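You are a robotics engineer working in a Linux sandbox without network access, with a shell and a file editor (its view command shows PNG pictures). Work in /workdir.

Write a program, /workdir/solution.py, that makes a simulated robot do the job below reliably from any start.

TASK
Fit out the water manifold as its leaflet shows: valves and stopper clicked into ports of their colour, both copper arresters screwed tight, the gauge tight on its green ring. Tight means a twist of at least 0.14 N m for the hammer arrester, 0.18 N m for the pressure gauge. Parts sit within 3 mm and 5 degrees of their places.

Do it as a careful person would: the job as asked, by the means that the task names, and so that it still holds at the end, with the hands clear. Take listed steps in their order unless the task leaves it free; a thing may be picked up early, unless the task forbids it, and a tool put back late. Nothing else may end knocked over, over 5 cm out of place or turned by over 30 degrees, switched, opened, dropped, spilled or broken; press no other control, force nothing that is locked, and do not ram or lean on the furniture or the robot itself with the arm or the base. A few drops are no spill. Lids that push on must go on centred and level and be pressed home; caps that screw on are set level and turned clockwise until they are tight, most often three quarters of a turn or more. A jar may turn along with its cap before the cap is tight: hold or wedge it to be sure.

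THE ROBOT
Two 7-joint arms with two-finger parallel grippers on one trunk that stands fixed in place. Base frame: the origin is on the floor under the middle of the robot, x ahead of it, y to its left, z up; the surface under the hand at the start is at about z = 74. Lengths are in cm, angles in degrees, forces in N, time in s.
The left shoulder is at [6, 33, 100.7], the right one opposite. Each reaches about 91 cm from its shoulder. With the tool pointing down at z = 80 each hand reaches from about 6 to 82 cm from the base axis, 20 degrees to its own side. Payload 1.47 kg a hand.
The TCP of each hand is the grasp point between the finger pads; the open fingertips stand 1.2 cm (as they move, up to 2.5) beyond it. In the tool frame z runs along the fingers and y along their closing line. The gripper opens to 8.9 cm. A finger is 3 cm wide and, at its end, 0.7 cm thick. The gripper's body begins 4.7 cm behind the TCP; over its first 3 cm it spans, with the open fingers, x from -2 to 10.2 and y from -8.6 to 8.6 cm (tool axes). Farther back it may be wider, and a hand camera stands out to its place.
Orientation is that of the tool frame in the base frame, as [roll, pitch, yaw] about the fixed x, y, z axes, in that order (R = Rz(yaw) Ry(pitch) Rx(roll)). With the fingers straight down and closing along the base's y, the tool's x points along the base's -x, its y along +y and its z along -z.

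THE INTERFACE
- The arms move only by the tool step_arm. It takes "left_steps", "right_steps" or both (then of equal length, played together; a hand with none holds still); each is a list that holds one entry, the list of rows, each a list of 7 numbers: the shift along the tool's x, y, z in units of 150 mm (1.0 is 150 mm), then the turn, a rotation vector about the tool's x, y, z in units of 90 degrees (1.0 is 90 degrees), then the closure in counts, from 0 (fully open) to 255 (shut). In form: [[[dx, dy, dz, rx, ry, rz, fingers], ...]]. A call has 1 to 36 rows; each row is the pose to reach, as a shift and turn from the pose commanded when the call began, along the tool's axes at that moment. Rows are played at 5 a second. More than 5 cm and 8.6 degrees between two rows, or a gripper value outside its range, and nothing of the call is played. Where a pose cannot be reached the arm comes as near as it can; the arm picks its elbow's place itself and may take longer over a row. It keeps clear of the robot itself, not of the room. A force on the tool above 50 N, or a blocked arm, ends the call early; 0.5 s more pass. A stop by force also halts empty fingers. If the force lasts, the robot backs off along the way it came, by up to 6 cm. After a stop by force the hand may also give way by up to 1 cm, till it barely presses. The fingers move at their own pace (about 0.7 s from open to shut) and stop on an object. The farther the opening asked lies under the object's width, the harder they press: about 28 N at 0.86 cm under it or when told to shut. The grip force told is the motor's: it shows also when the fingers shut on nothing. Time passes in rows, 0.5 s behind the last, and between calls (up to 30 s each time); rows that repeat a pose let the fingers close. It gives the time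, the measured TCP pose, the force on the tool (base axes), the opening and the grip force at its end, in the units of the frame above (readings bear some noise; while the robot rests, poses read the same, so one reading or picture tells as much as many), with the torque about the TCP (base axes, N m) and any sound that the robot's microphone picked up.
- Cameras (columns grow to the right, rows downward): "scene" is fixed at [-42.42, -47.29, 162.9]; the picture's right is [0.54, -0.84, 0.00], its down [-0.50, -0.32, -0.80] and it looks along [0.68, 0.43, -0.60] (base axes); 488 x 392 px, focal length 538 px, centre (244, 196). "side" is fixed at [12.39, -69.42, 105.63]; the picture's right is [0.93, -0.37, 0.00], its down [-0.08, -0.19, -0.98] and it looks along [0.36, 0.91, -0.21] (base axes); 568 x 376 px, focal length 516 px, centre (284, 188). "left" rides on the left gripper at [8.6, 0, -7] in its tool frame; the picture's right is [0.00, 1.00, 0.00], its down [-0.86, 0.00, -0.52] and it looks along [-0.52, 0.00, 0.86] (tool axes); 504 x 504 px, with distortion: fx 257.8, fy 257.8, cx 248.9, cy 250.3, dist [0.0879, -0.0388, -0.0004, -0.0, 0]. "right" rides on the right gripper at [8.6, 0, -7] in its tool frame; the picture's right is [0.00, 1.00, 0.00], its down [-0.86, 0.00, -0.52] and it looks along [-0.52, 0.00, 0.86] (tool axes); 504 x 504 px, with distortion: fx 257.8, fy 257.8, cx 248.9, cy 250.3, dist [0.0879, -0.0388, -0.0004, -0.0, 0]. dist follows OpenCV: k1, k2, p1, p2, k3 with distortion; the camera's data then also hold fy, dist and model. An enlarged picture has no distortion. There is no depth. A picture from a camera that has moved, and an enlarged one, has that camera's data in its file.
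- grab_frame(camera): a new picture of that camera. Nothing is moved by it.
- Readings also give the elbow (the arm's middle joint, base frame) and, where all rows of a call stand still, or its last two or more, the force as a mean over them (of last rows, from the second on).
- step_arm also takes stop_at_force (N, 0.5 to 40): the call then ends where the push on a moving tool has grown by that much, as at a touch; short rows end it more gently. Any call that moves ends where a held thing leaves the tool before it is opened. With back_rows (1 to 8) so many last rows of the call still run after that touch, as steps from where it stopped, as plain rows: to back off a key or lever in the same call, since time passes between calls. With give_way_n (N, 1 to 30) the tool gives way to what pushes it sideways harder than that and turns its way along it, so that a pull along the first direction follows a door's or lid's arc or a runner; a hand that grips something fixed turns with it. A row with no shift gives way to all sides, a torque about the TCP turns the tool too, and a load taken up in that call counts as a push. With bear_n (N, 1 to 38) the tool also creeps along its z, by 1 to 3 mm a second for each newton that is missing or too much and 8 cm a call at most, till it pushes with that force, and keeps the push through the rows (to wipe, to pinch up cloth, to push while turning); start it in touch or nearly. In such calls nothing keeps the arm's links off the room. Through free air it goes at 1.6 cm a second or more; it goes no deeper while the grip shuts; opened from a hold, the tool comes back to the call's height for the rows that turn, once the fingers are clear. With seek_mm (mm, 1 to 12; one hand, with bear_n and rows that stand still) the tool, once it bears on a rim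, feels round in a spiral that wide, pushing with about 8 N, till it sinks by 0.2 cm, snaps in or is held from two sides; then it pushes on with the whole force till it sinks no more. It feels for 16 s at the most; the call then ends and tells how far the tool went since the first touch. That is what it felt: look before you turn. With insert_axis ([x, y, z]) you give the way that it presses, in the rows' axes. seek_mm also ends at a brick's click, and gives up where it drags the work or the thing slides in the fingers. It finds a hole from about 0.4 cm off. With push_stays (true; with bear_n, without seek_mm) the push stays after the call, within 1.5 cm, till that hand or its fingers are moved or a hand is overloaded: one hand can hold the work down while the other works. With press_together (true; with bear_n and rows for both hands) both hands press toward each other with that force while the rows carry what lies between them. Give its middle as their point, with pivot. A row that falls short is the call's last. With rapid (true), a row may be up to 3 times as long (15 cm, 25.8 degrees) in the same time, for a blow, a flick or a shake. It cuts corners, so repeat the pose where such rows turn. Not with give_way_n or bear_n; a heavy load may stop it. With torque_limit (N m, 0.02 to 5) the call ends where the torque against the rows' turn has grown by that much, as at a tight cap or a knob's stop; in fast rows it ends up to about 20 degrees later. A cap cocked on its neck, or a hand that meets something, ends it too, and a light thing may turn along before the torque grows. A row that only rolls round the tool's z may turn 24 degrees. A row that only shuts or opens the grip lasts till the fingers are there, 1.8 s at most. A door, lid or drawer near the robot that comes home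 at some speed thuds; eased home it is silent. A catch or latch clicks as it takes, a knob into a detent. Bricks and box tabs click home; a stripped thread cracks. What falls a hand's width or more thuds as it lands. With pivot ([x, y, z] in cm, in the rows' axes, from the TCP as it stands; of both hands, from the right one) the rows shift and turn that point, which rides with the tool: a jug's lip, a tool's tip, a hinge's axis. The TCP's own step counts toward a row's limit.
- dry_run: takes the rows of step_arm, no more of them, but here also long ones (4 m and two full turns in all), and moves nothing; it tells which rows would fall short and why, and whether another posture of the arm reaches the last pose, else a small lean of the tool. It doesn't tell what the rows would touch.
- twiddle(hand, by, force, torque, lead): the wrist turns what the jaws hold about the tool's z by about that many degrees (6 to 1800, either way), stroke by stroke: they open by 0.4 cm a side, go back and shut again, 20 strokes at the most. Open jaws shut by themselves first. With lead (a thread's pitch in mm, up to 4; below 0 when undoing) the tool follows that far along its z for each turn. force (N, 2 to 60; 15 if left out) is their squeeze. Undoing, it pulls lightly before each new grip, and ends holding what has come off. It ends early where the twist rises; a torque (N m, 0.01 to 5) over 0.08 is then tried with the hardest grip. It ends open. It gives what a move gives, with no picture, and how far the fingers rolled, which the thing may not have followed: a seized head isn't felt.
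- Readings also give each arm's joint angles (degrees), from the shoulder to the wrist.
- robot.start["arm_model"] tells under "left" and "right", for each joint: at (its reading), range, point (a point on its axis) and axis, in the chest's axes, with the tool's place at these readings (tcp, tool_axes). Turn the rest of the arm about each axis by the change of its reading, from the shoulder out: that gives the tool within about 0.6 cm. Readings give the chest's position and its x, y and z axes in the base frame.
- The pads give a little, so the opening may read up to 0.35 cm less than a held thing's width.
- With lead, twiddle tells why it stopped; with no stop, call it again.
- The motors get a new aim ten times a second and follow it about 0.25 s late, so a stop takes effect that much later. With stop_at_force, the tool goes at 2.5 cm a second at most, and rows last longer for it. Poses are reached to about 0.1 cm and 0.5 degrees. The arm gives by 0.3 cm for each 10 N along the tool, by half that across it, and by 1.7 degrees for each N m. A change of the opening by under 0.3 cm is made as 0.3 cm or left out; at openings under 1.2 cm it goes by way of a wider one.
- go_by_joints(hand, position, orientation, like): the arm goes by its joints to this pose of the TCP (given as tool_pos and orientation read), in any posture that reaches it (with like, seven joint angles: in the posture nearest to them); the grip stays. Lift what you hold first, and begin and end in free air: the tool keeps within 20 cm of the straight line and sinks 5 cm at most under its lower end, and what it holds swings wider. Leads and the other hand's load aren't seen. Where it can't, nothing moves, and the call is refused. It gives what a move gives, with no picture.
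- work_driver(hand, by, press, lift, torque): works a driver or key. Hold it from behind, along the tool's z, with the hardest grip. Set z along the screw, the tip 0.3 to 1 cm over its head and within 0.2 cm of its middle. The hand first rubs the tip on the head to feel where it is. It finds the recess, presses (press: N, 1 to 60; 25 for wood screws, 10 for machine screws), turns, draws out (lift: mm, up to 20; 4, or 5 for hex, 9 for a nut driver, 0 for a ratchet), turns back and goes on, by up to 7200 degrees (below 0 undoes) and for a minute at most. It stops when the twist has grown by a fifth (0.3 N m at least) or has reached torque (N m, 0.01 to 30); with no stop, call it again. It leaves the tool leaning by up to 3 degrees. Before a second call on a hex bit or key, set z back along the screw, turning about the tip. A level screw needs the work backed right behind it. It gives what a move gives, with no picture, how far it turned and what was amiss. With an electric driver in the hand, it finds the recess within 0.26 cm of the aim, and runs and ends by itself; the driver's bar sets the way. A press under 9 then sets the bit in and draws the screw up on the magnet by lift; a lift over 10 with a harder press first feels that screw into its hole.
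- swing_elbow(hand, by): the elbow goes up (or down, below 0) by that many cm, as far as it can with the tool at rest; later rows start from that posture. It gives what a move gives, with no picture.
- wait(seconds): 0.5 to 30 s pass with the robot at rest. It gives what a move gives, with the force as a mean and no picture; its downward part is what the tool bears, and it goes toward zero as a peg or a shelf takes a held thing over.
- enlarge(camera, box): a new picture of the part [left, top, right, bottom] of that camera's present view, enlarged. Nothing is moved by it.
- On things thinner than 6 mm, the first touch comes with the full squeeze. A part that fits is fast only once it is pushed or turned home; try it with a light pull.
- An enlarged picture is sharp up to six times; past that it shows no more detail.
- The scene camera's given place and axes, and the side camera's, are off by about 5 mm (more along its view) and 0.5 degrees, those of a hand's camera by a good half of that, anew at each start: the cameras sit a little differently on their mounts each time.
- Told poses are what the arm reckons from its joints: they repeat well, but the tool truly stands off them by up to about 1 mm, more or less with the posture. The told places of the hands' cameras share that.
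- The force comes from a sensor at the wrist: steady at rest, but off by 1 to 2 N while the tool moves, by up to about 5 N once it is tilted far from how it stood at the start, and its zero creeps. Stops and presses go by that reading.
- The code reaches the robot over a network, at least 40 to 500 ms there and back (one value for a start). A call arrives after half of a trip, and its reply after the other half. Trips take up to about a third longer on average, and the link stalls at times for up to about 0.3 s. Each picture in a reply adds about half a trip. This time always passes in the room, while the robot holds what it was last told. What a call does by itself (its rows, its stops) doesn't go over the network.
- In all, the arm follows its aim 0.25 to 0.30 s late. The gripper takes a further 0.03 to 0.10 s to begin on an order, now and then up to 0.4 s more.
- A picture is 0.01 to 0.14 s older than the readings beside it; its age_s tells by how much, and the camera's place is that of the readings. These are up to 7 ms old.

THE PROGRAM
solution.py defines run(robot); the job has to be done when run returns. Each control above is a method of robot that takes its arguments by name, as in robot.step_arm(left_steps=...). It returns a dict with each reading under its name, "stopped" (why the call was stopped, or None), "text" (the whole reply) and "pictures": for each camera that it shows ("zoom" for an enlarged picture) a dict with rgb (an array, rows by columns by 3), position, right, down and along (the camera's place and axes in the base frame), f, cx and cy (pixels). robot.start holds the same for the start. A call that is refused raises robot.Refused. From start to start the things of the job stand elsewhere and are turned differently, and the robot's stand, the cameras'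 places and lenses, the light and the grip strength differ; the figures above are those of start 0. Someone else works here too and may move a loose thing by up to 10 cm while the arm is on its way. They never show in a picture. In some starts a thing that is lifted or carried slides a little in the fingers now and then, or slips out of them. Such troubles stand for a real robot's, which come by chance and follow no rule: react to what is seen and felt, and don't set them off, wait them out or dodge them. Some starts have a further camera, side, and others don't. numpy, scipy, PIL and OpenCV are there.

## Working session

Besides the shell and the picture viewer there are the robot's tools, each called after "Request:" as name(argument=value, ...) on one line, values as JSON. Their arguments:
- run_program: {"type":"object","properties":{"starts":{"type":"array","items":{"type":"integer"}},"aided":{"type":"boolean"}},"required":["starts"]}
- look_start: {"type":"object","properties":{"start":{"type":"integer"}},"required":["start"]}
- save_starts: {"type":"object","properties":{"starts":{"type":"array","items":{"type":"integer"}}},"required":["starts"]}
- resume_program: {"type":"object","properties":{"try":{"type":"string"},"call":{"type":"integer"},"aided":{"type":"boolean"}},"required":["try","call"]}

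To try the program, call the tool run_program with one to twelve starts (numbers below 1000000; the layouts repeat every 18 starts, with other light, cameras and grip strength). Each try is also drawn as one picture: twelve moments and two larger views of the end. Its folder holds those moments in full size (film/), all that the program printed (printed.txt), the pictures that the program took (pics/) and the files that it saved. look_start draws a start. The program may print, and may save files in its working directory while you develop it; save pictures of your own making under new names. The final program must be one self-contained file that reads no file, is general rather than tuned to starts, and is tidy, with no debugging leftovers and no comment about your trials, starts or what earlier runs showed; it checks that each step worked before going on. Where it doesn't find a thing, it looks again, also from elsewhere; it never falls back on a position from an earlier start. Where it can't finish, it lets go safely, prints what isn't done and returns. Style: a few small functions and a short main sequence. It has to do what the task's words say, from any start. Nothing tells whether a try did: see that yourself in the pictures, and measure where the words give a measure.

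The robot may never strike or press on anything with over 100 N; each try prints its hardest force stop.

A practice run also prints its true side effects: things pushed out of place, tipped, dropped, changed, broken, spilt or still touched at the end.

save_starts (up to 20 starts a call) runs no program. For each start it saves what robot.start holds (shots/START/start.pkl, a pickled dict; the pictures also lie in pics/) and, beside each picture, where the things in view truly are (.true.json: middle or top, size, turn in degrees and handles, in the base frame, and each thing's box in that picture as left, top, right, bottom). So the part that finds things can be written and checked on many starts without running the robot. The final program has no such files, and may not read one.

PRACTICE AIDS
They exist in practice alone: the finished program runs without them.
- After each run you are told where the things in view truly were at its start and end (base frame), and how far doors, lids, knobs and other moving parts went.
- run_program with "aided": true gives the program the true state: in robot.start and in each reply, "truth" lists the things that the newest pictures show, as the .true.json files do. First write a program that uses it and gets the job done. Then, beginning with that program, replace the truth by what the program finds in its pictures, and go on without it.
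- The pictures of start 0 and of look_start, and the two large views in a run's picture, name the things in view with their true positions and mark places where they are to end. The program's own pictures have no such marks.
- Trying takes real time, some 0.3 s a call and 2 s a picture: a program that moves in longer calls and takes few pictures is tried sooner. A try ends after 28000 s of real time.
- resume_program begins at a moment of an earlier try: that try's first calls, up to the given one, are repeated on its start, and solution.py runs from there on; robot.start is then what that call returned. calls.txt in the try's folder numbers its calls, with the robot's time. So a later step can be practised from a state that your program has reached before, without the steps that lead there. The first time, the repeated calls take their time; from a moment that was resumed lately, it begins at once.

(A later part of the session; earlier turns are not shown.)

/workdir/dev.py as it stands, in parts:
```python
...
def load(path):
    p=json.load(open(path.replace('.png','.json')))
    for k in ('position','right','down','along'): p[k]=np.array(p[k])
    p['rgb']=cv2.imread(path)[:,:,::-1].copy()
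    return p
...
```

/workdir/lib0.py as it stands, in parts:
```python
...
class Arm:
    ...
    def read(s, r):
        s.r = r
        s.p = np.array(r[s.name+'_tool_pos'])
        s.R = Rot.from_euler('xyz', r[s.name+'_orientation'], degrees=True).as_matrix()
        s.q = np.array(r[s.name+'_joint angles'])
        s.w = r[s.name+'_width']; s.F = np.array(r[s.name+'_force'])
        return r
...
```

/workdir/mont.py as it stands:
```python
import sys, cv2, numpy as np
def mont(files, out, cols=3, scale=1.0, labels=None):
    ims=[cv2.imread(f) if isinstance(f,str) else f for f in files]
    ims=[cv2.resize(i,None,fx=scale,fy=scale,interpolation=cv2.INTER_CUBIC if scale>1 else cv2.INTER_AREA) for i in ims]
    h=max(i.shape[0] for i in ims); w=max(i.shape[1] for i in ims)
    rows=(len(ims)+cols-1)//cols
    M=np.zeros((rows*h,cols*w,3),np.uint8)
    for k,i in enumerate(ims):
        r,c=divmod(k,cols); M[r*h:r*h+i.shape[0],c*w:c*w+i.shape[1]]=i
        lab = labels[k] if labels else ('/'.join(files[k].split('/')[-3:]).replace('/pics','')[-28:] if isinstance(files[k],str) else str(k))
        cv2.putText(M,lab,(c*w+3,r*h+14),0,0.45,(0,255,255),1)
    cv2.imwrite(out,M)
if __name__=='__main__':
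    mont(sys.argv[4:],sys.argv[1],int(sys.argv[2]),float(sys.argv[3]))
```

View /workdir/start0/pics/000_scene.png

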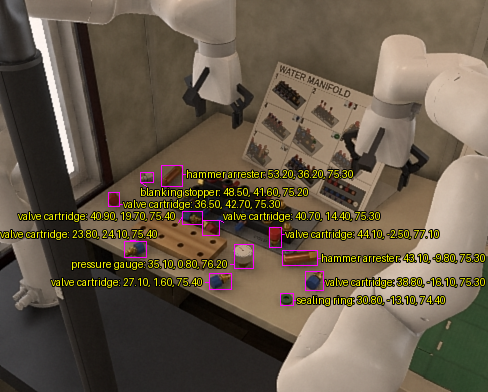

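View /workdir/start0/pics/000_left.png

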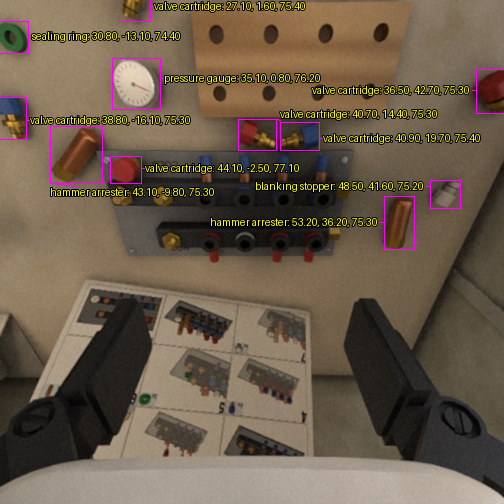

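```bash
cd /workdir; cat lst.py; python3 lst.py | head -150; python3 -c "
import pickle
s=pickle.load(open('shots/0/start.pkl','rb'))
print(s.keys()); print(s['arm_model']); print(s['text'][:1500])
print({k:(v.shape if hasattr(v,'shape') else v) for k,v in s['pictures']['left'].items()})
"; cat shots/0/pics/000_left.true.json | head -c 1500
```

```text
import json,glob,pickle
for s in range(18):
    seen={}
    for f in glob.glob(f'shots/{s}/pics/*.true.json'):
        for t in json.load(open(f))['things']:
            if 'mailer' in t['name']: continue
            seen[(t['name'],tuple(t['centre']))]=t
    st=pickle.load(open(f'shots/{s}/start.pkl','rb'))
    print('==',s,list(st['pictures']),st['left_tool_pos'],st['right_tool_pos'],st['left_orientation'],st['chest position'], 'f',st['pictures']['left']['f'], st['pictures']['left']['rgb'].shape)
    print('; '.join(f"{k[0].split()[0][:5]} {k[1][0]},{k[1][1]},{k[1][2]} t{t.get('tilt')}" for k,t in sorted(seen.items())))
== 0 ['scene', 'right', 'left', 'side'] [44.33, 13.21, 105.24] [48.09, -23.27, 100.85] [180.0, 0.0, -180.0] [0.01, -0.03, 100.71] f 257.8 (504, 504, 3)
blank 48.5,41.6,75.2 t90; hamme 43.1,-9.8,75.3 t91; hamme 53.2,36.2,75.3 t90; key 55.0,-34.0,74.8 t0; press 35.1,0.8,76.2 t0; seali 30.8,-13.1,74.4 t0; valve 23.8,24.1,75.4 t90; valve 27.1,1.6,75.4 t90; valve 36.5,42.7,75.3 t78; valve 38.8,-16.1,75.3 t90; valve 40.7,14.4,75.3 t90; valve 40.9,19.7,75.4 t90; valve 44.1,-2.5,77.1 t0
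== 1 ['scene', 'right', 'left', 'side'] [35.86, 15.65, 110.2] [34.96, -17.5, 110.1] [-179.9, 0.0, -180.0] [0.02, -0.0, 100.68] f 257.8 (504, 504, 3)
blank 50.0,41.5,75.2 t90; hamme 41.4,1.4,77.9 t0; hamme 48.9,-15.3,75.3 t90; press 34.3,-10.8,76.2 t0; seali 41.9,-8.5,74.4 t0; valve 38.3,18.5,75.0 t0; valve 31.2,22.8,75.3 t90; valve 33.2,-2.1,75.3 t78; valve 39.7,32.4,75.3 t90; valve 41.1,43.5,75.4 t90; valve 46.2,24.4,75.5 t91; valve 48.3,-1.2,76.2 t90; valve 54.5,35.1,75.4 t90
== 2 ['scene', 'right', 'left', 'side'] [38.54, 25.6, 108.86] [44.48, -12.6, 102.94] [180.0, 0.0, 180.0] [0.0, -0.0, 100.71] f 257.8 (504, 504, 3)
blank 29.5,21.9,75.2 t90; hamme 28.7,-1.3,75.2 t90; hamme 35.4,-9.1,75.3 t90; key 60.0,-34.0,74.8 t0; press 44.3,-18.5,76.2 t0; seali 52.5,-11.8,74.4 t0; valve 38.3,18.5,75.0 t0; valve 30.9,13.5,75.4 t90; valve 34.2,5.1,75.3 t90; valve 39.9,42.8,75.4 t90; valve 42.0,-2.5,75.4 t90; valve 48.1,25.5,76.2 t90; valve 48.3,-0.9,76.2 t90; valve 49.5,37.9,75.3 t78
== 3 ['scene', 'right', 'left', 'side'] [37.33, 11.75, 107.82] [42.49, -18.39, 108.03] [-179.8, 0.0, -179.9] [0.01, 0.01, 100.72] f 257.8 (504, 504, 3)
blank 39.2,-11.2,75.1 t90; hamme 41.1,-23.1,75.3 t90; hamme 51.2,-11.9,75.3 t90; key 55.0,-34.0,74.8 t0; press 32.5,-14.0,76.2 t0; seali 40.6,-14.2,74.4 t0; valve 33.3,18.5,75.0 t0; valve 25.6,0.4,75.4 t90; valve 25.7,22.7,75.4 t90; valve 34.1,37.0,75.3 t78; valve 40.5,22.8,75.4 t90; valve 42.1,37.7,75.4 t90; valve 42.9,-0.1,76.2 t90; valve 48.9,31.6,75.3 t78
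== 4 ['scene', 'right', 'left', 'side'] [35.89, 40.97, 111.02] [46.28, 1.12, 101.92] [180.0, 0.0, 180.0] [0.01, -0.01, 100.68] f 257.8 (504, 504, 3)
blank 35.5,34.7,75.2 t90; hamme 20.0,21.6,75.3 t90; hamme 20.3,11.7,75.3 t90; key 50.0,-29.0,74.8 t0; leafl 71.8,11.0,87.3 t0; press 25.4,-8.8,76.2 t0; seali 32.2,0.7,74.4 t0; valve 28.3,23.5,75.0 t0; valve 29.6,7.0,75.3 t78; valve 34.8,44.5,75.4 t90; valve 36.0,15.5,75.3 t90; valve 37.7,8.1,76.2 t90; valve 38.5,20.6,77.1 t0; valve 43.0,-8.9,75.3 t78; valve 43.3,39.0,75.4 t90
== 5 ['scene', 'right', 'left', 'side'] [45.48, 43.83, 110.16] [46.24, -2.82, 105.17] [180.0, 0.0, 180.0] [-0.0, -0.0, 100.71] f 257.8 (504, 504, 3)
blank 36.5,4.2,75.2 t90; hamme 49.0,-6.4,75.3 t90; hamme 55.3,40.2,75.3 t90; press 42.9,-2.4,76.2 t0; seali 37.0,36.0,74.4 t0; valve 43.3,18.5,75.0 t0; valve 40.6,21.3,76.9 t0; valve 43.2,39.8,75.3 t78; valve 50.5,20.5,75.3 t78; valve 50.5,25.8,76.0 t50; valve 51.5,33.2,75.3 t90; valve 53.0,-17.0,75.4 t90; valve 53.8,3.9,77.1 t0
== 6 ['scene', 'right', 'left', 'side'] [42.12, 19.26, 101.85] [44.76, -11.76, 103.23] [180.0, 0.1, 180.0] [-0.0, 0.01, 100.7] f 257.8 (504, 504, 3)
blank 41.3,-4.6,75.1 t90; hamme 51.0,5.2,75.3 t90; hamme 56.2,18.4,75.3 t90; press 62.2,-9.5,76.2 t0; seali 44.1,-2.7,74.4 t0; valve 48.3,23.5,75.0 t0; valve 41.3,25.4,75.3 t90; valve 42.3,10.5,75.4 t90; valve 48.6,41.6,75.4 t90; valve 55.5,44.0,75.3 t78; valve 55.7,11.7,75.3 t90; valve 63.9,38.8,75.4 t90; valve 64.3,-4.4,75.3 t90
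== 7 ['scene', 'right', 'left', 'side'] [42.43, 18.5, 104.48] [42.94, -17.23, 105.14] [-180.0, 0.0, -179.9] [0.01, -0.0, 100.71] f 257.8 (504, 504, 3)
blank 34.3,-13.9,75.2 t90; hamme 28.9,-14.6,75.3 t90; hamme 45.7,-17.2,75.3 t90; key 55.0,-34.0,74.8 t0; press 29.8,-6.0,76.2 t0; seali 37.1,-5.3,74.4 t0; valve 33.3,18.5,75.0 t0; valve 26.5,17.7,75.4 t90; valve 28.6,2.6,75.4 t90; valve 34.8,3.5,75.4 t90; valve 36.7,36.9,75.3 t90; valve 40.1,26.6,75.4 t90; valve 41.2,8.7,75.4 t93; valve 48.7,39.1,75.4 t90
== 8 ['scene', 'right', 'left', 'side'] [41.44, 20.64, 103.05] [43.03, -16.99, 102.46] [-180.0, 0.1, -180.0] [0.01, 0.0, 100.69] f 257.8 (504, 504, 3)
blank 42.0,39.3,75.2 t90; hamme 31.1,-3.2,75.3 t90; hamme 51.2,32.0,75.3 t90; key 55.0,-34.0,74.8 t0; press 41.0,-5.3,76.2 t0; seali 45.8,-13.7,74.4 t0; valve 33.3,18.5,75.0 t0; valve 24.8,13.1,75.3 t90; valve 25.8,21.9,75.4 t90; valve 26.7,2.5,75.4 t90; valve 31.1,33.7,75.4 t90; valve 35.5,-21.0,75.3 t78; valve 40.4,-1.0,75.3 t90; valve 40.7,7.6,75.3 t90
== 9 ['scene', 'right', 'left', 'side'] [34.23, 19.04, 111.03] [44.92, -11.01, 103.34] [-179.9, -0.1, -180.0] [-0.0, -0.01, 100.7] f 257.8 (504, 504, 3)
blank 26.0,16.5,75.2 t90; hamme 23.9,8.2,75.3 t91; hamme 34.7,0.8,75.3 t90; key 55.0,-34.0,74.8 t0; press 24.5,-6.0,76.2 t0; seali 37.3,-13.3,74.4 t0; valve 33.3,18.5,75.0 t0; valve 27.3,1.8,75.4 t90; valve 32.8,35.6,75.3 t78; valve 36.3,-23.2,75.4 t90; valve 40.6,-2.1,75.3 t90; valve 42.2,20.1,75.9 t102; valve 44.0,31.8,75.4 t90; valve 52.8,33.7,75.4 t90
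== 10 ['scene', 'right', 'left', 'side'] [42.57, 46.45, 106.67] [45.93, 5.47, 104.38] [179.9, 0.1, 180.0] [0.02, 0.01, 100.72] f 257.8 (504, 504, 3)
blank 32.5,45.0,75.2 t90; hamme 37.3,9.4,75.3 t90; hamme 38.5,-3.4,75.3 t90; key 55.0,-24.0,74.8 t0; leafl 75.5,21.4,87.3 t0; press 32.3,0.9,76.2 t0; seali 27.2,9.6,74.4 t0; valve 33.3,28.5,75.0 t0; valve 26.7,30.4,75.4 t90; valve 32.0,10.7,75.4 t90; valve 37.0,51.6,75.4 t90; valve 39.6,27.5,75.4 t90; valve 40.3,18.3,75.3 t87; valve 40.6,5.9,75.3 t90; valve 48.0,48.9,75.3 t78
== 11 ['scene', 'right', 'left', 'side'] [35.99, 41.76, 111.06] [46.21, 1.92, 108.52] [-180.0, 0.1, -179.9] [0.0, 0.01, 100.72] f 257.8 (504, 504, 3)
blank 34.7,32.5,75.1 t90; hamme 45.3,48.4,75.3 t90; hamme 48.7,1.8,75.3 t90; press 45.5,-9.3,76.2 t0; seali 51.0,16.8,74.4 t0; valve 43.3,23.5,75.0 t0; valve 35.8,23.9,75.4 t90; valve 38.5,2.3,75.3 t78; valve 41.6,41.9,75.4 t90; valve 47.6,9.2,75.4 t90; valve 54.0,7.0,77.1 t0; valve 56.3,43.1,75.3 t78; valve 60.8,-4.3,75.3 t90
== 12 ['scene', 'right', 'left', 'side'] [41.27, 20.85, 101.79] [45.03, -10.71, 102.13] [179.9, 0.1, 179.7] [-0.02, 0.01, 100.69] f 257.8 (504, 504, 3)
blank 24.0,-16.3,75.2 t90; hamme 30.7,-0.4,75.3 t90; hamme 35.2,8.9,75.3 t90; key 50.0,-34.0,74.8 t0; leafl 70.8,1.2,87.3 t0; press 44.9,-16.2,76.2 t0; seali 22.5,3.1,74.4 t0; valve 28.3,18.5,75.0 t0; valve 20.2,31.9,75.4 t90; valve 23.3,0.6,75.3 t90; valve 28.0,40.7,75.3 t78; valve 32.4,-15.0,75.4 t90; valve 35.3,36.5,75.3 t78; valve 38.8,-6.0,76.2 t90; valve 39.4,4.0,77.1 t0
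== 13 ['scene', 'right', 'left', 'side'] [36.51, 28.37, 109.16] [45.91, -5.74, 100.75] [-180.0, -0.1, 180.0] [0.0, -0.02, 100.7] f 257.8 (504, 504, 3)
blank 36.7,37.4,75.2 t90; hamme 23.4,-9.9,75.3 t90; hamme 34.1,-10.9,75.3 t90; key 50.0,-29.0,74.8 t0; press 35.2,-1.8,76.2 t0; seali 24.2,-3.6,74.4 t0; valve 28.3,23.5,75.0 t0; valve 18.8,11.7,75.4 t90; valve 25.5,40.3,75.4 t90; valve 27.9,5.4,75.3 t78; valve 34.4,47.0,75.4 t90; valve 36.1,10.3,75.5 t91; valve 48.2,44.7,75.4 t90; valve 50.3,36.1,75.3 t78
== 14 ['scene', 'right', 'left', 'side'] [45.65, 44.48, 100.98] [46.28, -0.71, 101.68] [180.0, 0.0, -179.9] [-0.01, 0.01, 100.69] f 257.8 (504, 504, 3)
blank 22.1,7.7,75.2 t90; hamme 27.9,5.3,75.3 t90; hamme 38.3,-13.2,75.3 t90; key 50.0,-29.0,74.8 t0; leafl 70.5,3.9,87.3 t0; press 35.1,6.7,76.2 t0; seali 20.3,20.3,74.4 t0; valve 28.3,23.5,75.0 t0; valve 21.0,13.0,75.4 t90; valve 25.4,37.6,75.2 t83; valve 29.3,-10.9,75.3 t78; valve 34.2,-4.6,75.4 t90; valve 34.4,43.4,75.3 t90; valve 36.5,25.5,75.4 t93; valve 49.8,40.4,75.4 t90
== 15 ['scene', 'right', 'left', 'side'] [42.71, 34.65, 103.88] [45.14, -10.22, 104.33] [-180.0, 0.0, -180.0] [0.0, -0.02, 100.7] f 257.8 (504, 504, 3)
blank 35.5,15.5,75.2 t90; hamme 47.7,-3.9,75.3 t90; hamme 49.0,-19.9,75.3 t90; key 65.0,-34.0,74.8 t0; press 38.9,-8.0,76.2 t0; seali 44.2,43.3,74.4 t0; valve 43.3,18.5,75.0 t0; valve 35.3,26.5,75.4 t90; valve 40.1,3.4,75.4 t90; valve 47.2,4.7,75.4 t90; valve 48.9,38.2,75.3 t78; valve 49.8,15.6,75.3 t90; valve 54.4,31.9,75.3 t90; valve 62.0,33.0,75.3 t78
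== 16 ['scene', 'right', 'left', 'side'] [42.22, 19.01, 105.86] [45.11, -10.37, 105.48] [-179.9, 0.0, -179.9] [-0.01, -0.01, 100.69] f 257.8 (504, 504, 3)
blank 49.3,34.3,75.2 t90; hamme 50.6,3.2,75.3 t90; hamme 56.9,-3.7,75.3 t90; press 58.3,-12.2,76.2 t0; seali 45.6,-2.6,74.4 t0; valve 53.3,18.5,75.0 t0; valve 44.7,14.2,75.4 t90; valve 45.2,7.5,75.3 t90; valve 57.4,5.0,75.4 t90; valve 59.9,39.2,75.4 t90; valve 60.6,14.4,75.3 t90; valve 61.0,20.2,75.4 t93; valve 64.7,28.1,75.8 t101
== 17 ['scene', 'right', 'left', 'side'] [41.66, 20.17, 101.65] [38.32, -8.04, 109.27] [180.0, 0.0, 180.0] [-0.01, 0.0, 100.71] f 257.8 (504, 504, 3)
blank 35.8,11.4,75.2 t90; hamme 41.1,0.4,75.3 t90; hamme 48.2,-21.6,75.3 t90; press 38.7,-5.9,76.2 t0; seali 49.2,-5.0,74.4 t0; valve 43.3,18.5,75.0 t0; valve 39.5,37.1,75.4 t90; valve 41.1,43.7,75.4 t90; valve 46.4,35.5,75.4 t90; valve 50.1,9.4,75.4 t90; valve 53.6,15.3,77.1 t0; valve 54.9,31.5,75.3 t78; valve 59.7,-15.3,75.3 t78
dict_keys(['stopped', 'text', 'time', 'left_tool_pos', 'left_orientation', 'left_force', 'left_ft_torque', 'left_width', 'left_finger_force', 'left_joint angles', 'left_elbow', 'right_tool_pos', 'right_orientation', 'right_force', 'right_ft_torque', 'right_width', 'right_finger_force', 'right_joint angles', 'right_elbow', 'chest position', 'chest axes', 'pictures', 'arm_model'])
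{'left': {'at': [56.81, -10.53, -26.91, 112.86, -4.86, 76.62, -148.56], 'range': [[-175.0, 175.0], [-116.0, 118.0], [-175.0, 175.0], [-3.0, 181.0], [-175.0, 175.0], [-95.0, 178.0], [-175.0, 175.0]], 'point': [[6.0, 33.0, 0.0], [6.0, 33.0, 0.0], [3.07, 37.48, 28.81], [7.58, 34.93, 29.66], [37.88, 17.19, 29.24], [37.88, 17.19, 29.24], [44.36, 13.22, 19.54]], 'axis': [[0.0, 0.0, -1.0], [0.8369, 0.5474, 0.0], [0.1, -0.1529, -0.9832], [0.5027, 0.8605, -0.0827], [-0.8301, 0.5072, 0.2317], [0.5214, 0.8533, -0.0002], [0.0003, 0.0001, 1.0]], 'slides': [False, False, False, False, False, False, False], 'tcp': [44.35, 13.22, 4.56], 'tool_axes': [[-1.0, -0.0002, 0.0003], [-0.0002, 1.0, -0.0001], [-0.0003, -0.0001, -1.0]]}, 'right': {'at': [94.66, -30.62, -68.14, 117.69, -29.1, 76.7, -142.76], 'range': [[-175.0, 175.0], [-116.0, 118.0], [-175.0, 175.0], [-3.0, 181.0], [-175.0, 175.0], [-95.0, 178.0], [-175.0, 175.0]], 'point': [[6.0, -33.0, 0.0], [6.0, -33.0, 0.0], [7.21, -47.88, 25.21], [11.93, -45.8, 26.21], [42.06, -27.81, 24.85], [42.06, -27.81, 24.85], [48.12, -23.25, 15.14]], 'axis': [[0.0, 0.0, 1.0], [-0.9967, -0.0813, 0.0], [0.0414, -0.5077, 0.8605], [-0.436, 0.7658, 0.4728], [0.7768, 0.5855, -0.2319], [-0.6019, 0.7986, -0.0003], [-0.0015, -0.0014, -1.0]], 'slides': [False, False, False, False, False, False, False], 'tcp': [48.09, -23.27, 0.16], 'tool_axes': [[-1.0, 0.0041, 0.0015], [0.0041, 1.0, -0.0014], [-0.0015, -0.0014, -1.0]]}}
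time: 0.0
left_tool_pos: [44.33, 13.21, 105.24]
left_orientation: [180.0, 0.0, -180.0]
left_force: [0.0, 0.0, 0.0]
left_ft_torque: [0.0, 0.0, 0.0]
left_width: 8.88
left_finger_force: 0.1
left_joint angles: [56.8, -10.5, -26.9, 112.9, -4.9, 76.6, -148.6]
left_elbow: [7.61, 34.92, 130.39]
right_tool_pos: [48.09, -23.27, 100.85]
right_orientation: [-179.9, -0.1, 179.8]
right_force: [0.0, 0.0, 0.0]
right_ft_torque: [0.0, 0.0, 0.0]
right_width: 8.88
right_finger_force: 0.1
right_joint angles: [94.7, -30.6, -68.1, 117.7, -29.1, 76.7, -142.8]
right_elbow: [11.92, -45.81, 126.9]
chest position: [0.01, -0.03, 100.71]
chest axes: [[1.0, 0.0, 0.0], [0.0, 1.0, 0.0], [0.0, 0.0, 1.0]]
{'position': (3,), 'right': (3,), 'down': (3,), 'along': (3,), 'f': 257.8, 'cx': 248.9, 'cy': 250.3, 'fy': 257.8, 'dist': (5,), 'model': 'radial', 'age_s': 0.03, 'rgb': (504, 504, 3)}
{"time_s": 0.0, "things": [{"name": "sealing ring", "centre": [30.8, -13.1, 74.4], "size": [2.7, 2.6, 0.8], "yaw": 144.0, "tilt": 0, "foot_top_z": [74.0, 74.8], "box": [-4, 21, 28, 53]}, {"name": "valve cartridge", "centre": [40.9, 19.7, 75.4], "size": [2.9, 2.9, 4.6], "yaw": -76.0, "tilt": 90, "foot_top_z": [74.0, 76.9], "box": [280, 122, 319, 150]}, {"name": "valve cartridge", "centre": [44.1, -2.5, 77.1], "size": [2.9, 2.9, 4.6], "yaw": -22.0, "tilt": 0, "foot_top_z": [74.8, 79.5], "box": [110, 156, 141, 183]}, {"name": "valve cartridge", "centre": [38.8, -16.1, 75.3], "size": [2.9, 2.9, 4.6], "yaw": 87.0, "tilt": 90, "foot_top_z": [73.5, 77.2], "box": [-11, 97, 26, 139]}, {"name": "blanking stopper", "centre": [48.5, 41.6, 75.2], "size": [2.5, 2.5, 3.4], "yaw": 160.0, "tilt": 90, "foot_top_z": [74.0, 76.5], "box": [430, 180, 460, 208]}, {"name": "valve cartridge", "centre": [36.5, 42.7, 75.3], "size": [2.9, 2.9, 4.6], "yaw":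 47.0, "tilt": 78, "foot_top_z": [73.4, 77.2], "box": [476, 69, 511, 113]}, {"name": "valve cartridge", "centre": [23.8, 24.1, 75.4], "size": [2.9, 2.9, 4.6], "yaw": 159.0, "tilt": 90, "foot_top_z": [74.0, 76.9]}, {"name": "valve cartridge", "centre": [27.1, 1.6, 75.4], "size": [2.9, 2.9, 4.6], "yaw": -24.0, "tilt": 90, "foot_top_z": [74.0, 76.9], "box": [119, -12, 150, 21]}, {"name": "valve cartridge", "centre": [40.7, 14.4, 75.3], "size": [2.9, 2.9, 4.6], "yaw": 157.0, "tilt": 90, "foot_top_z": [73.5, 77.2], "box": [238, 119, 276, 150]}, {"name": "ha
```

```bash
cd /workdir; df -h . | tail -1; ls runs; ls runs/015_start3 runs/015_start3/pics | head -30; ls tmp | head -50; grep -l ring runs/*/*.py 2>/dev/null | head; python3 -c "
import pickle
for s in range(18):
    st=pickle.load(open(f'shots/{s}/start.pkl','rb'))
    p=st['pictures']['left'];print(s,p['f'],p['cx'],p['cy'],p['dist'],st['pictures']['scene']['position'],st['pictures']['scene']['rgb'].shape)
"
```

```text
/dev/vda        252G  1.6G   80G   2% /
002_start0
003_start0
004_start0
005_start0
006_start0
007_start0
008_start0
009_start0
010_start0
011_start0
012_start0
013_start0
014_start0
014_start15
014_start17
015_start3
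runs/015_start3:
calls.txt
film
film.png
pics
printed.txt
solution.py

runs/015_start3/pics:
000_left.json
000_left.png
000_right.json
000_right.png
000_scene.json
000_scene.png
000_side.json
000_side.png
013_right.json
013_right.png
016_right.json
016_right.png
019_right.json
019_right.png
066_right.json
066_right.png
069_right.json
069_right.png
073_right.json
073_right.png
077_right.json
a.png
b.png
c.png
runs/008_start0/solution.py
runs/009_start0/solution.py
0 257.8 248.9 250.3 [ 0.0879 -0.0388 -0.0004 -0.      0.    ] [-42.42 -47.29 162.9 ] (392, 488, 3)
1 257.8 248.9 250.3 [ 0.0879 -0.0388 -0.0004 -0.      0.    ] [ 78.33 -32.34 150.56] (392, 488, 3)
2 257.8 248.9 250.3 [ 0.0879 -0.0388 -0.0004 -0.      0.    ] [ 84.09 -36.59 145.18] (392, 488, 3)
3 257.8 248.9 250.3 [ 0.0879 -0.0388 -0.0004 -0.      0.    ] [ 67.66 -62.31 136.35] (392, 488, 3)
4 257.8 248.9 250.3 [ 0.0879 -0.0388 -0.0004 -0.      0.    ] [-21.35 -25.48 144.97] (392, 488, 3)
5 257.8 248.9 250.3 [ 0.0879 -0.0388 -0.0004 -0.      0.    ] [ 24.84 -48.91 148.71] (392, 488, 3)
6 257.8 248.9 250.3 [ 0.0879 -0.0388 -0.0004 -0.      0.    ] [ 72.92 -27.33 161.73] (392, 488, 3)
7 257.8 248.9 250.3 [ 0.0879 -0.0388 -0.0004 -0.      0.    ] [ -6.33 -37.41 140.72] (392, 488, 3)
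8 257.8 248.9 250.3 [ 0.0879 -0.0388 -0.0004 -0.      0.    ] [ -8.14 -38.2  146.95] (392, 488, 3)
9 257.8 248.9 250.3 [ 0.0879 -0.0388 -0.0004 -0.      0.    ] [ 30.14 -63.67 144.79] (392, 488, 3)
10 257.8 248.9 250.3 [ 0.0879 -0.0388 -0.0004 -0.      0.    ] [ 24.71 -77.53 156.85] (392, 488, 3)
11 257.8 248.9 250.3 [ 0.0879 -0.0388 -0.0004 -0.      0.    ] [ 91.67  -4.86 169.12] (392, 488, 3)
12 257.8 248.9 250.3 [ 0.0879 -0.0388 -0.0004 -0.      0.    ] [ 36.2  -60.24 133.87] (392, 488, 3)
13 257.8 248.9 250.3 [ 0.0879 -0.0388 -0.0004 -0.      0.    ] [ 38.2  -57.6  136.54] (392, 488, 3)
14 257.8 248.9 250.3 [ 0.0879 -0.0388 -0.0004 -0.      0.    ] [ 45.56  21.44 182.25] (392, 488, 3)
15 257.8 248.9 250.3 [ 0.0879 -0.0388 -0.0004 -0.      0.    ] [ 23.64 -59.29 140.55] (392, 488, 3)
16 257.8 248.9 250.3 [ 0.0879 -0.0388 -0.0004 -0.      0.    ] [ 73.81 -40.28 155.68] (392, 488, 3)
17 257.8 248.9 250.3 [ 0.0879 -0.0388 -0.0004 -0.      0.    ] [ 65.25 -57.5  146.5 ] (392, 488, 3)
```

```bash
cd /workdir; sed -n '/^def run/,$p' runs/009_start0/solution.py; cat runs/009_start0/printed.txt | cut -c1-420 | head -40; python3 mont.py tmp/m.png 6 0.55 $(for s in 0 1 2 3 4 5 6 7 8 9 10 11 12 13 14 15 16 17; do echo shots/$s/pics/000_scene.png; done)
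```

```text
def run(robot):
    L,A=Arm(robot,'left'),Arm(robot,'right')
    goto(L,[38,36,115],down(90))
    def see(name,near):
        r=robot.enlarge(camera='side',box=[270,205,390,300]); print('   TRUTH',truth(r,name,near))
    dn=lambda A:list(map(float,A.cR.T@[0,0,-1]))
    A.move(grip=counts(4)); R=down(90); p=np.array([30.8,-13.1,76.6])
    goto(A,p+[0,0,12],R); A.move(p+[0,0,1],hold=2); A.move(p,step=.3)
    A.move(grip=255); brief(A,'close'); h=A.p[2]-74
    A.move(p+[0,0,14])
    stud=np.array([47.6,-3.6,78.6]); R=down(0)
    goto(A,stud+[0,0,14],R); A.move(stud+[0.15,0.15,h+1.8],hold=2); see('ring',stud)
    A.move(n=5,bear_n=5,seek_mm=4); brief(A,'seek'); see('ring',stud)
    A.move(grip=counts(3.6)); A.move(A.p+[0,0,15]); see('ring',stud)
    # gauge
    A.move(grip=counts(6)); R=down(60); p=np.array([35.1,.8,78.7])
    goto(A,p+[0,0,14],R); A.move(p+[0,0,3],hold=2); A.move(p,step=.6,stop_at_force=6); A.move(grip=255); brief(A,'close'); h=A.p[2]-74
    A.move(p+[0,0,14]); zoom(robot,'right',campic(A),A.p-[0,0,2.2],4)
    goto(A,stud+[0,0,16],down(-30)); A.move(stud+[0.15,-0.1,h+1.9],hold=2); see('gauge',stud)
    A.move(n=5,bear_n=8,seek_mm=4); brief(A,'seek'); see('gauge',stud)
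    for k in range(3):
        A.read(robot.twiddle(hand='right',by=360,force=20,torque=0.25,lead=2)); brief(A,'twiddle'); see('gauge',stud)
    A.cp,A.cR=A.p,A.R; A.grip=counts(6); A.move(); A.move(A.p+[0,0,15]); goto(A,[35,-35,110],down(90))
    # arrester
    A=L
    hd=5; a=np.array([np.cos(np.radians(hd)),np.sin(np.radians(hd)),0])
    g=np.array([53.2,36.2,75.3])-1.4*a
    R=down(hd,45); kt=np.array([-.7,0,1.5]); p=g-R@kt
    A.move(grip=counts(4.2)); goto(A,p+[0,0,15],R); A.move(p+[0,0,3],hold=2); A.move(p,step=1,stop_at_force=6,hold=2); brief(A,'down')
    A.move(grip=255); A.move(p+[0,0,20]); brief(A,'up'); zoom(robot,'left',campic(A),A.p+A.R@(kt+[1.3,0,1.3]),5.5)
    stud=np.array([54.35,1.6,80.2]); R=down(130,-45); p=stud+[0,0,5.3]-R@kt
    goto(A,p+[0,0,15],R); A.move(p+[0,0,.6],hold=2); brief(A,'over'); see('arrester',stud); zoom(robot,'left',campic(A),stud+[0,0,1.5],4)
    A.move(n=5,bear_n=10,seek_mm=4,insert_axis=dn(A)); brief(A,'seek'); see('arrester',stud)
    A.move(grip=counts(4)); brief(A,'open'); A.move(A.p-6*A.R[:,2]); A.move(A.p+[0,0,12]); see('arrester',stud)
    R=down(0); goto(A,stud+[0,0,18],R); A.move(stud+[0,0,6.5],step=1,stop_at_force=6); brief(A,'around')
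    for k in range(3):
        A.read(robot.twiddle(hand='left',by=360,force=20,torque=0.25,lead=2)); brief(A,'twiddle'); see('arrester',stud)
close t 13.9 p [ 30.82 -13.1   76.63] o [180.0, -0.1, 90.2] F [-0.2 -0.2  0.2] T [0.03, -0.03, 0.0] w 2.67 g 27.8 q [38, -2, 1, 160, 0, 22, -52]  []
   TRUTH ([47.7, -3.4, 80.8], 0, 54.0, [80.4, 81.2])
seek t 28.2 p [47.62 -3.78 81.22] o [179.8, 0.1, 0.0] F [-0.4  0.   1.1] T [-0.05, -0.02, 0.01] w 2.67 g 27.6 q [34, 20, 1, 119, -1, 42, 36] STOP ['the right tool went since the first touch: [-0.2, -0.35, -1.5]', 'stopped in row 5 (right hand): it sank and bears again, or is held from two sides; the commanded pose is now the measured one']
   TRUTH ([47.6, -3.7, 79.0], 0, 54.0, [78.6, 79.4])
   TRUTH ([47.6, -3.7, 79.0], 0, 54.0, [78.6, 79.4])
close t 39.9 p [35.09  0.8  78.7 ] o [-179.9, -0.2, 59.8] F [-0.4 -0.1  0.5] T [0.02, -0.06, 0.0] w 4.32 g 27.3 q [39, 14, 10, 134, -4, 33, -8]  []
   TRUTH ([47.7, -3.6, 82.7], 0, 115.0, [80.5, 84.9])
seek t 58.3 p [47.7  -3.89 84.64] o [-180.0, -0.6, -30.1] F [-0.6 -0.4  1. ] T [0.0, -0.09, -0.01] w 4.32 g 28.2 q [34, 16, 1, 118, -1, 46, 66] STOP ['the right tool went since the first touch: [-0.1, -0.25, -0.19]', 'stopped in row 5 (right hand): it sank and bears again, or is held from two sides; the commanded pose is now the measured one']
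   TRUTH ([47.6, -3.8, 82.1], 0, 116.0, [79.9, 84.3])
twiddle t 87.5 p [47.62 -3.82 84.53] o [179.1, -1.0, -30.2] F [-0.9  0.   0.5] T [0.01, -0.15, 0.01] w 6.45 g 0.1 q [60, 18, -26, 117, 9, 47, 59]  ['fingers rolled: 360.0', 'strokes: 4']
   TRUTH ([47.6, -3.8, 81.9], 0, 116.0, [79.7, 84.1])
twiddle t 117.9 p [47.6  -3.8  84.42] o [179.4, -0.9, -30.3] F [-0.5 -0.3  0.4] T [0.05, -0.07, 0.01] w 6.45 g 0.1 q [60, 18, -26, 118, 9, 47, 59]  ['fingers rolled: 360.0', 'strokes: 4']
   TRUTH ([47.6, -3.8, 81.8], 0, 116.0, [79.6, 84.0])
twiddle t 148.4 p [47.59 -3.77 84.34] o [179.2, -1.0, -30.2] F [-0.6 -0.8  0.5] T [0.11, -0.09, 0.01] w 6.45 g 0.1 q [60, 18, -26, 117, 9, 47, 59]  ['fingers rolled: 360.0', 'strokes: 4']
   TRUTH ([47.6, -3.8, 81.6], 0, 116.0, [79.4, 83.8])
down t 164.2 p [51.26 35.98 76.83] o [179.9, -44.8, 5.0] F [0.1 0.5 0.9] T [-0.03, 0.11, -0.05] w 4.23 g 0.0 q [-5, 29, 2, 158, 3, -51, -1]  []
up t 167.7 p [51.22 36.06 96.82] o [-180.0, -45.0, 5.0] F [-0.1  0.7  0.8] T [-0.04, 0.06, -0.07] w 0.0 g 20.6 q [-7, -21, 6, 160, 8, -4, -4] STOP ['heard: thud', 'stopped in row 7 (left hand): the held thing left the tool; the commanded pose is now the measured one']
over t 173.3 p [53.34  2.8  86.66] o [179.8, 45.1, 129.6] F [1.3 0.1 1.7] T [0.14, 0.24, -0.1] w 0.0 g 20.8 q [35, 14, 0, 126, 110, 11, 59]  []
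   TRUTH ([43.1, -9.8, 75.3], 91, -137.0, [73.9, 76.7])
seek t 180.0 p [52.9   3.25 81.78] o [179.6, 45.3, 129.6] F [0.5 0.1 1.6] T [0.19, 0.23, -0.08] w 0.0 g 20.8 q [37, 20, -4, 125, 125, 15, 43] STOP ['the left tool went since the first touch: [-0.47, 0.44, -0.64]', 'stopped in row 5 (left hand): it sank and bears again, or is held from two sides; the commanded pose is now the measured one']
   TRUTH ([43.1, -9.8, 75.3], 91, -137.0, [73.9, 76.7])
open t 181.6 p [53.02  3.22 81.89] o [179.6, 45.5, 129.6] F [ 1.3 -0.1  1.2] T [0.13, 0.21, -0.09] w 3.99 g 0.1 q [37, 20, -4, 125, 125, 15, 43]  []
   TRUTH ([43.1, -9.8, 75.3], 91, -137.0, [73.9, 76.7])
around t 192.5 p [54.33  1.6  86.69] o [179.9, -0.1, 0.2] F [0.3 0.3 0.1] T [-0.04, 0.04, 0.0] w 3.99 g 0.0 q [32, 26, 2, 99, -1, 55, 34]  []
twiddle t 195.0 p [54.32  1.6  86.68] o [179.9, -0.1, 0.2] F [ 0.2  0.3 -0.1] T [-0.05, 0.03, 0.01] w 0.0 g 23.1 q [32, 26, 2, 99, -1, 55, 34] STOP ['fingers rolled: 0.0', 'strokes: 0', 'stopped: the jaws are shut, and hold nothing']
   TRUTH ([43.1, -9.8, 75.3], 91, -137.0, [73.9, 76.7])
twiddle t 197.5 p [54.32  1.6  86.68] o [179.9, -0.1, 0.2] F [ 0.2  0.4 -0.2] T [-0.05, 0.02, 0.0] w 0.0 g 22.7 q [32, 26, 2, 99, -1, 55, 34] STOP ['fingers rolled: 0.0', 'strokes: 0', 'stopped: the jaws are shut, and hold nothing']
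   TRUTH ([43.1, -9.8, 75.3], 91, -137.0, [73.9, 76.7])
twiddle t 199.9 p [54.32  1.6  86.68] o [179.9, -0.1, 0.2] F [0.2 0.4 0.1] T [-0.07, 0.02, 0.0] w 0.0 g 22.9 q [32, 26, 2, 99, -1, 55, 34] STOP ['fingers rolled: 0.0', 'strokes: 0', 'stopped: the jaws are shut, and hold nothing']
   TRUTH ([43.1, -9.8, 75.3], 91, -137.0, [73.9, 76.7])
```

View /workdir/tmp/m.png

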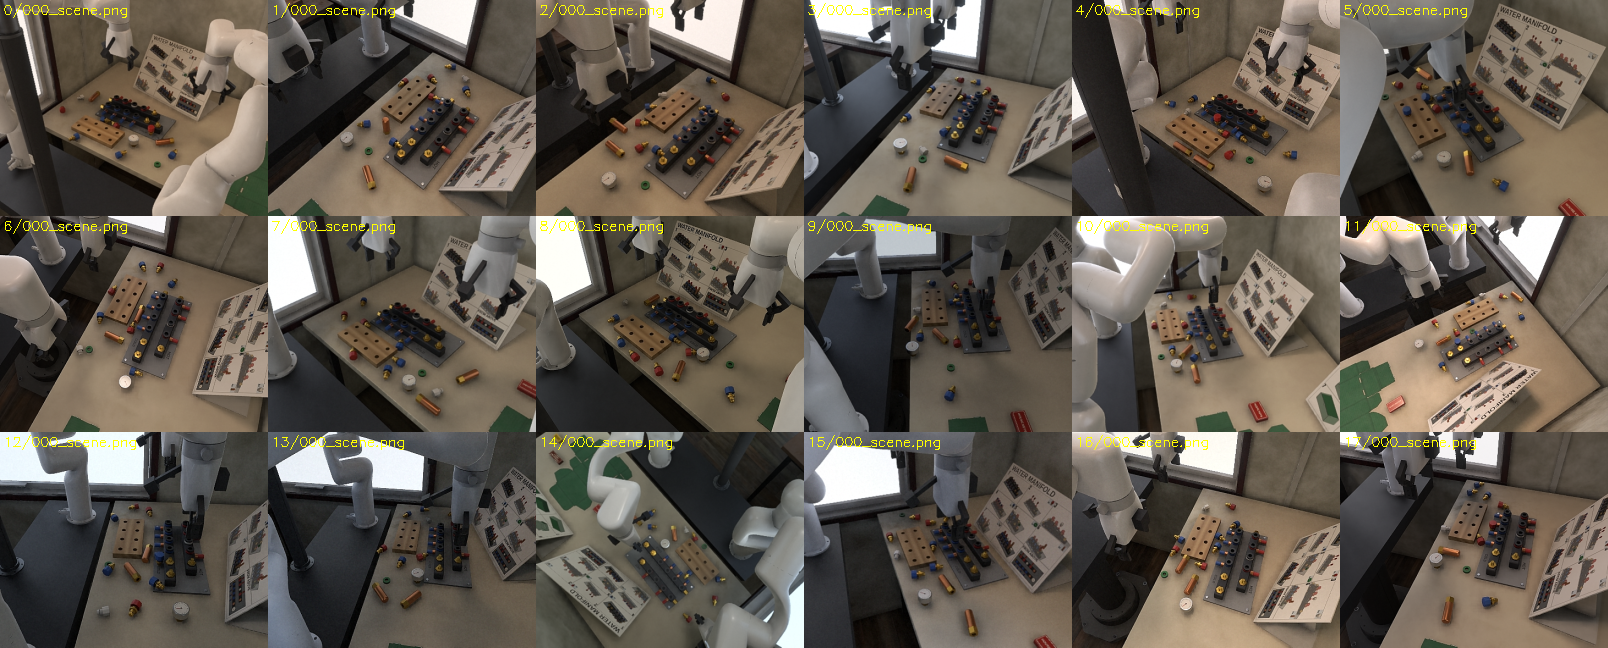

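```bash
mkdir -p /workdir/src; cd /workdir/src
cat > a_model.py <<'EOF'
"""Fits out the water manifold in the order of its leaflet. Lengths in cm, angles in degrees."""
from collections import namedtuple
from dataclasses import dataclass
from itertools import product

import cv2
import numpy as np
from scipy.optimize import least_squares
from scipy.spatial.transform import Rotation

UP = np.array([0.0, 0.0, 1.0])
BENCH_Z = 74.0


class Trouble(Exception):
    """A step did not work as planned."""


def unit(v):
    return v / np.linalg.norm(v, axis=-1, keepdims=True)


def level(yaw):
    """The level direction at this bearing."""
    yaw = np.radians(yaw)
    return np.stack([np.cos(yaw), np.sin(yaw), 0 * yaw], -1)


def bearing(v):
    return np.degrees(np.arctan2(v[..., 1], v[..., 0]))


def hand_axes(yaw, tilt):
    """Tool axes with x toward yaw, the jaws level, and the camera's side lifted by tilt."""
    yaw, tilt = np.broadcast_arrays(yaw, np.radians(tilt))
    out, cos, sin = level(yaw), np.cos(tilt)[..., None], np.sin(tilt)[..., None]
    x, z = out * cos + UP * sin, out * sin - UP * cos
    return np.stack([x, np.cross(z, x), z], -1)


def grid(*ranges):
    return np.array(list(product(*ranges)), float)


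def box_points(x, y, z, step):
    """Points on the faces of a box with these spans."""
    points = grid(*(np.linspace(a, b, int(np.ceil((b - a) / step)) + 1) for a, b in (x, y, z)))
    return points[((points == points.min(0)) | (points == points.max(0))).any(1)]


FINGERTIP = 2.45
FINGER = np.vstack([box_points((-1.55, 1.55), (0, 0.7), (-1.6, FINGERTIP), 0.7),
                    box_points((-0.8, 0.8), (1.35, 1.35), (-1.6, 1.35), 0.8)])
KNUCKLE = grid((-1.8, 0, 1.8), [0], [0]).repeat(3, 0) + np.tile([[0, 1.6, -2.3], [0, 3.3, -4], [0, 4.9, -5]], (3, 1))
PALM = np.vstack([box_points((-2.4, 2.4), (-5.2, 5.2), (-4.7, -4.7), 2),
                  box_points((-3.8, 3.8), (-5.2, 5.2), (-15, -8.5), 3.5),
                  box_points((-5.5, -5.5), (-3, 3), (-12, -8.4), 2),
                  box_points((8, 10.8), (-1.3, 1.3), (-9.8, -6.5), 1.7),
                  box_points((5, 7), (-1.3, 1.3), (-11, -11), 2)])


def hand_points(opening):
    """Points on the fingers, and on the rest of the hand, in the tool frame."""
    shift = [0, opening / 2, -np.interp(opening, [4, 5, 7, 8.9], [0, 0.12, 0.5, 1.2])]
    finger, knuckle = FINGER + shift, np.minimum(KNUCKLE + shift, 8.6)
    return np.vstack([finger, finger * [1, -1, 1]]), np.vstack([knuckle, knuckle * [1, -1, 1], PALM])
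EOF
cat > b_arm.py <<'EOF'


class Chain:
    """The kinematics of one arm, for many postures (degrees) at once."""

    def __init__(self, start, side):
        model, chest = start["arm_model"][side], np.array(start["chest axes"]).T
        self.rest, self.limits = np.array(model["at"]), np.array(model["range"]).T
        self.points = model["point"] @ chest.T + start["chest position"]
        self.axes = unit(model["axis"] @ chest.T)
        self.tcp = chest @ model["tcp"] + start["chest position"]
        self.tool = chest @ np.transpose(model["tool_axes"])
        self.shoulder = self.points[0]

    def forward(self, q):
        """The tool's place and axes, and each joint's place and axis."""
        turn, shift, points, axes = np.tile(np.eye(3), (len(q), 1, 1)), 0, [], []
        for point, axis, angle in zip(self.points, self.axes, np.radians(q - self.rest).T):
            points.append(turn @ point + shift)
            axes.append(turn @ axis)
            turn = turn @ Rotation.from_rotvec(np.outer(angle, axis)).as_matrix()
            shift = points[-1] - turn @ point
        return turn @ self.tcp + shift, turn @ self.tool, np.stack(points, 1), np.stack(axes, 1)

    def inverse(self, place, axes, seed, rounds=14):
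        """Postures near the seeds, with their third joint kept, and whether they reach."""
        q, free = np.array(seed, float), [0, 1, 3, 4, 5, 6]
        for _ in range(rounds):
            tcp, tool, points, spins = self.forward(q)
            error = np.hstack([(place - tcp) / 30, np.cross(tool, axes, axis=1).sum(2) / 2])
            jacobian = np.concatenate([np.cross(spins, tcp[:, None] - points) / 30, spins], 2)[:, free]
            normal = jacobian @ jacobian.transpose(0, 2, 1) + 1e-3 * np.eye(6)
            step = np.degrees(np.linalg.solve(normal, jacobian @ error[..., None])[..., 0])
            q[:, free] += step / np.maximum(1, np.abs(step).max(1, keepdims=True) / 35)
            q[:, 6] = (q[:, 6] + 180) % 360 - 180
        inside = ((q > self.limits[0] + 5) & (q < self.limits[1] - 5)).all(1) & (q[:, 3] > 25)
        return q, inside & (np.abs(error).max(1) < 0.003) & ((tool * axes).sum((1, 2)) > 2.9)

    def seeds(self, place, axes, swivel, bend):
        """Rough elbow-up postures for these poses."""
        wrist = place - 25 * axes[..., 2] - self.shoulder
        q = np.tile([0, 10, swivel, 100, 0, bend, 0.0], (len(place), 1))
        q[:, 0] = bearing(wrist) * self.axes[0, 2] - swivel
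        tool = self.forward(q)[1]
        roll = bearing(np.einsum("nij,ni->nj", tool, axes[..., 0]))
        q[:, 6] = roll * np.sign(self.axes[6] @ self.tool[:, 2])
        return q

    def limb(self, q):
        """Points along the arm's middle line."""
        _, _, points, axes = self.forward(q)
        elbow, wrist = points[:, 3], points[:, 4]
        bend = wrist + axes[:, 4] * ((elbow - wrist) * axes[:, 4]).sum(1, keepdims=True)
        forearm = [wrist + (bend - wrist) * k for k in (0, 0.25, 0.5, 0.75)]
        return np.stack([points[:, 2], elbow, *forearm, points[:, 6], points[:, 6] + 6 * axes[:, 6]
                         * np.sign(self.axes[6] @ self.tool[:, 2])], 1)
EOF
cd ..; cat > t1.py <<'EOF'
exec(open('src/a_model.py').read()+open('src/b_arm.py').read())
import pickle,time
np.set_printoptions(precision=2,suppress=True,linewidth=160)
st=pickle.load(open('shots/0/start.pkl','rb'))
for side in ('left','right'):
    c=Chain(st,side)
    rng=np.random.default_rng(0); n=1000
    p=rng.uniform([22,-25,76],[70,44,95],(n,3)); R=hand_axes(rng.uniform(0,360,n),rng.choice([0,45,-45,20],n))
    oks=[]
    for sw,b in product((0,40,-40),(50,-45)):
        t=time.time(); q,ok=c.inverse(p,R,c.seeds(p,R,sw,b)); dt=time.time()-t
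        q2,ok2=c.inverse(p,R,c.seeds(p,R,sw,b),40)
        oks.append(ok); print(side,sw,b,ok.mean(),ok2.mean(),np.any(oks,0).mean(),round(dt,3),np.percentile(q[ok],[5,50,95],axis=0).round().astype(int).T.tolist())
print([len(x) for x in hand_points(4)])
EOF
python3 t1.py
```

```text
left 0 50 0.777 0.777 0.777 0.05 [[-16, 28, 66], [-32, 19, 51], [0, 0, 0], [64, 116, 166], [-66, 0, 68], [14, 55, 94], [-149, 1, 152]]
left 0 -45 0.398 0.401 0.789 0.043 [[-31, 31, 74], [-13, 28, 59], [0, 0, 0], [63, 113, 164], [-157, 0, 160], [-80, -42, 58], [-155, -11, 149]]
left 40 50 0.803 0.804 0.843 0.046 [[-56, -5, 35], [-40, 24, 59], [40, 40, 40], [63, 116, 165], [-79, -13, 67], [10, 58, 98], [-155, 1, 157]]
left 40 -45 0.421 0.433 0.851 0.06 [[-66, -2, 42], [-26, 34, 67], [40, 40, 40], [58, 111, 166], [-162, -1, 154], [-83, -39, 67], [-145, -4, 148]]
left -40 50 0.798 0.799 0.858 0.049 [[20, 62, 103], [-39, 25, 59], [-40, -40, -40], [63, 116, 165], [-59, 14, 84], [13, 57, 98], [-152, -2, 154]]
left -40 -45 0.392 0.412 0.861 0.054 [[13, 61, 105], [-26, 33, 60], [-40, -40, -40], [65, 113, 164], [-155, 0, 164], [-81, -39, 62], [-158, -11, 148]]
right 0 50 0.625 0.625 0.625 0.053 [[11, 44, 74], [-21, 25, 62], [0, 0, 0], [47, 107, 159], [-63, 0, 75], [10, 53, 97], [-148, 4, 148]]
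right 0 -45 0.313 0.315 0.63 0.056 [[1, 44, 77], [-9, 36, 65], [0, 0, 0], [48, 103, 156], [-158, 0, 155], [-78, -34, 61], [-141, -20, 140]]
right 40 50 0.64 0.64 0.661 0.056 [[-25, 11, 47], [-25, 31, 67], [40, 40, 40], [46, 108, 159], [-85, -20, 68], [7, 56, 101], [-150, 5, 152]]
right 40 -45 0.297 0.306 0.667 0.055 [[-31, 13, 50], [-12, 39, 69], [40, 40, 40], [49, 103, 158], [-165, -5, 156], [-80, -31, 69], [-126, -9, 153]]
right -40 50 0.636 0.636 0.674 0.057 [[41, 76, 107], [-26, 31, 67], [-40, -40, -40], [47, 108, 160], [-55, 19, 88], [8, 56, 101], [-150, -6, 148]]
right -40 -45 0.32 0.33 0.675 0.057 [[35, 71, 110], [-24, 39, 66], [-40, -40, -40], [53, 104, 160], [-154, -5, 158], [-84, -28, 71], [-150, 9, 140]]
[198, 134]
```

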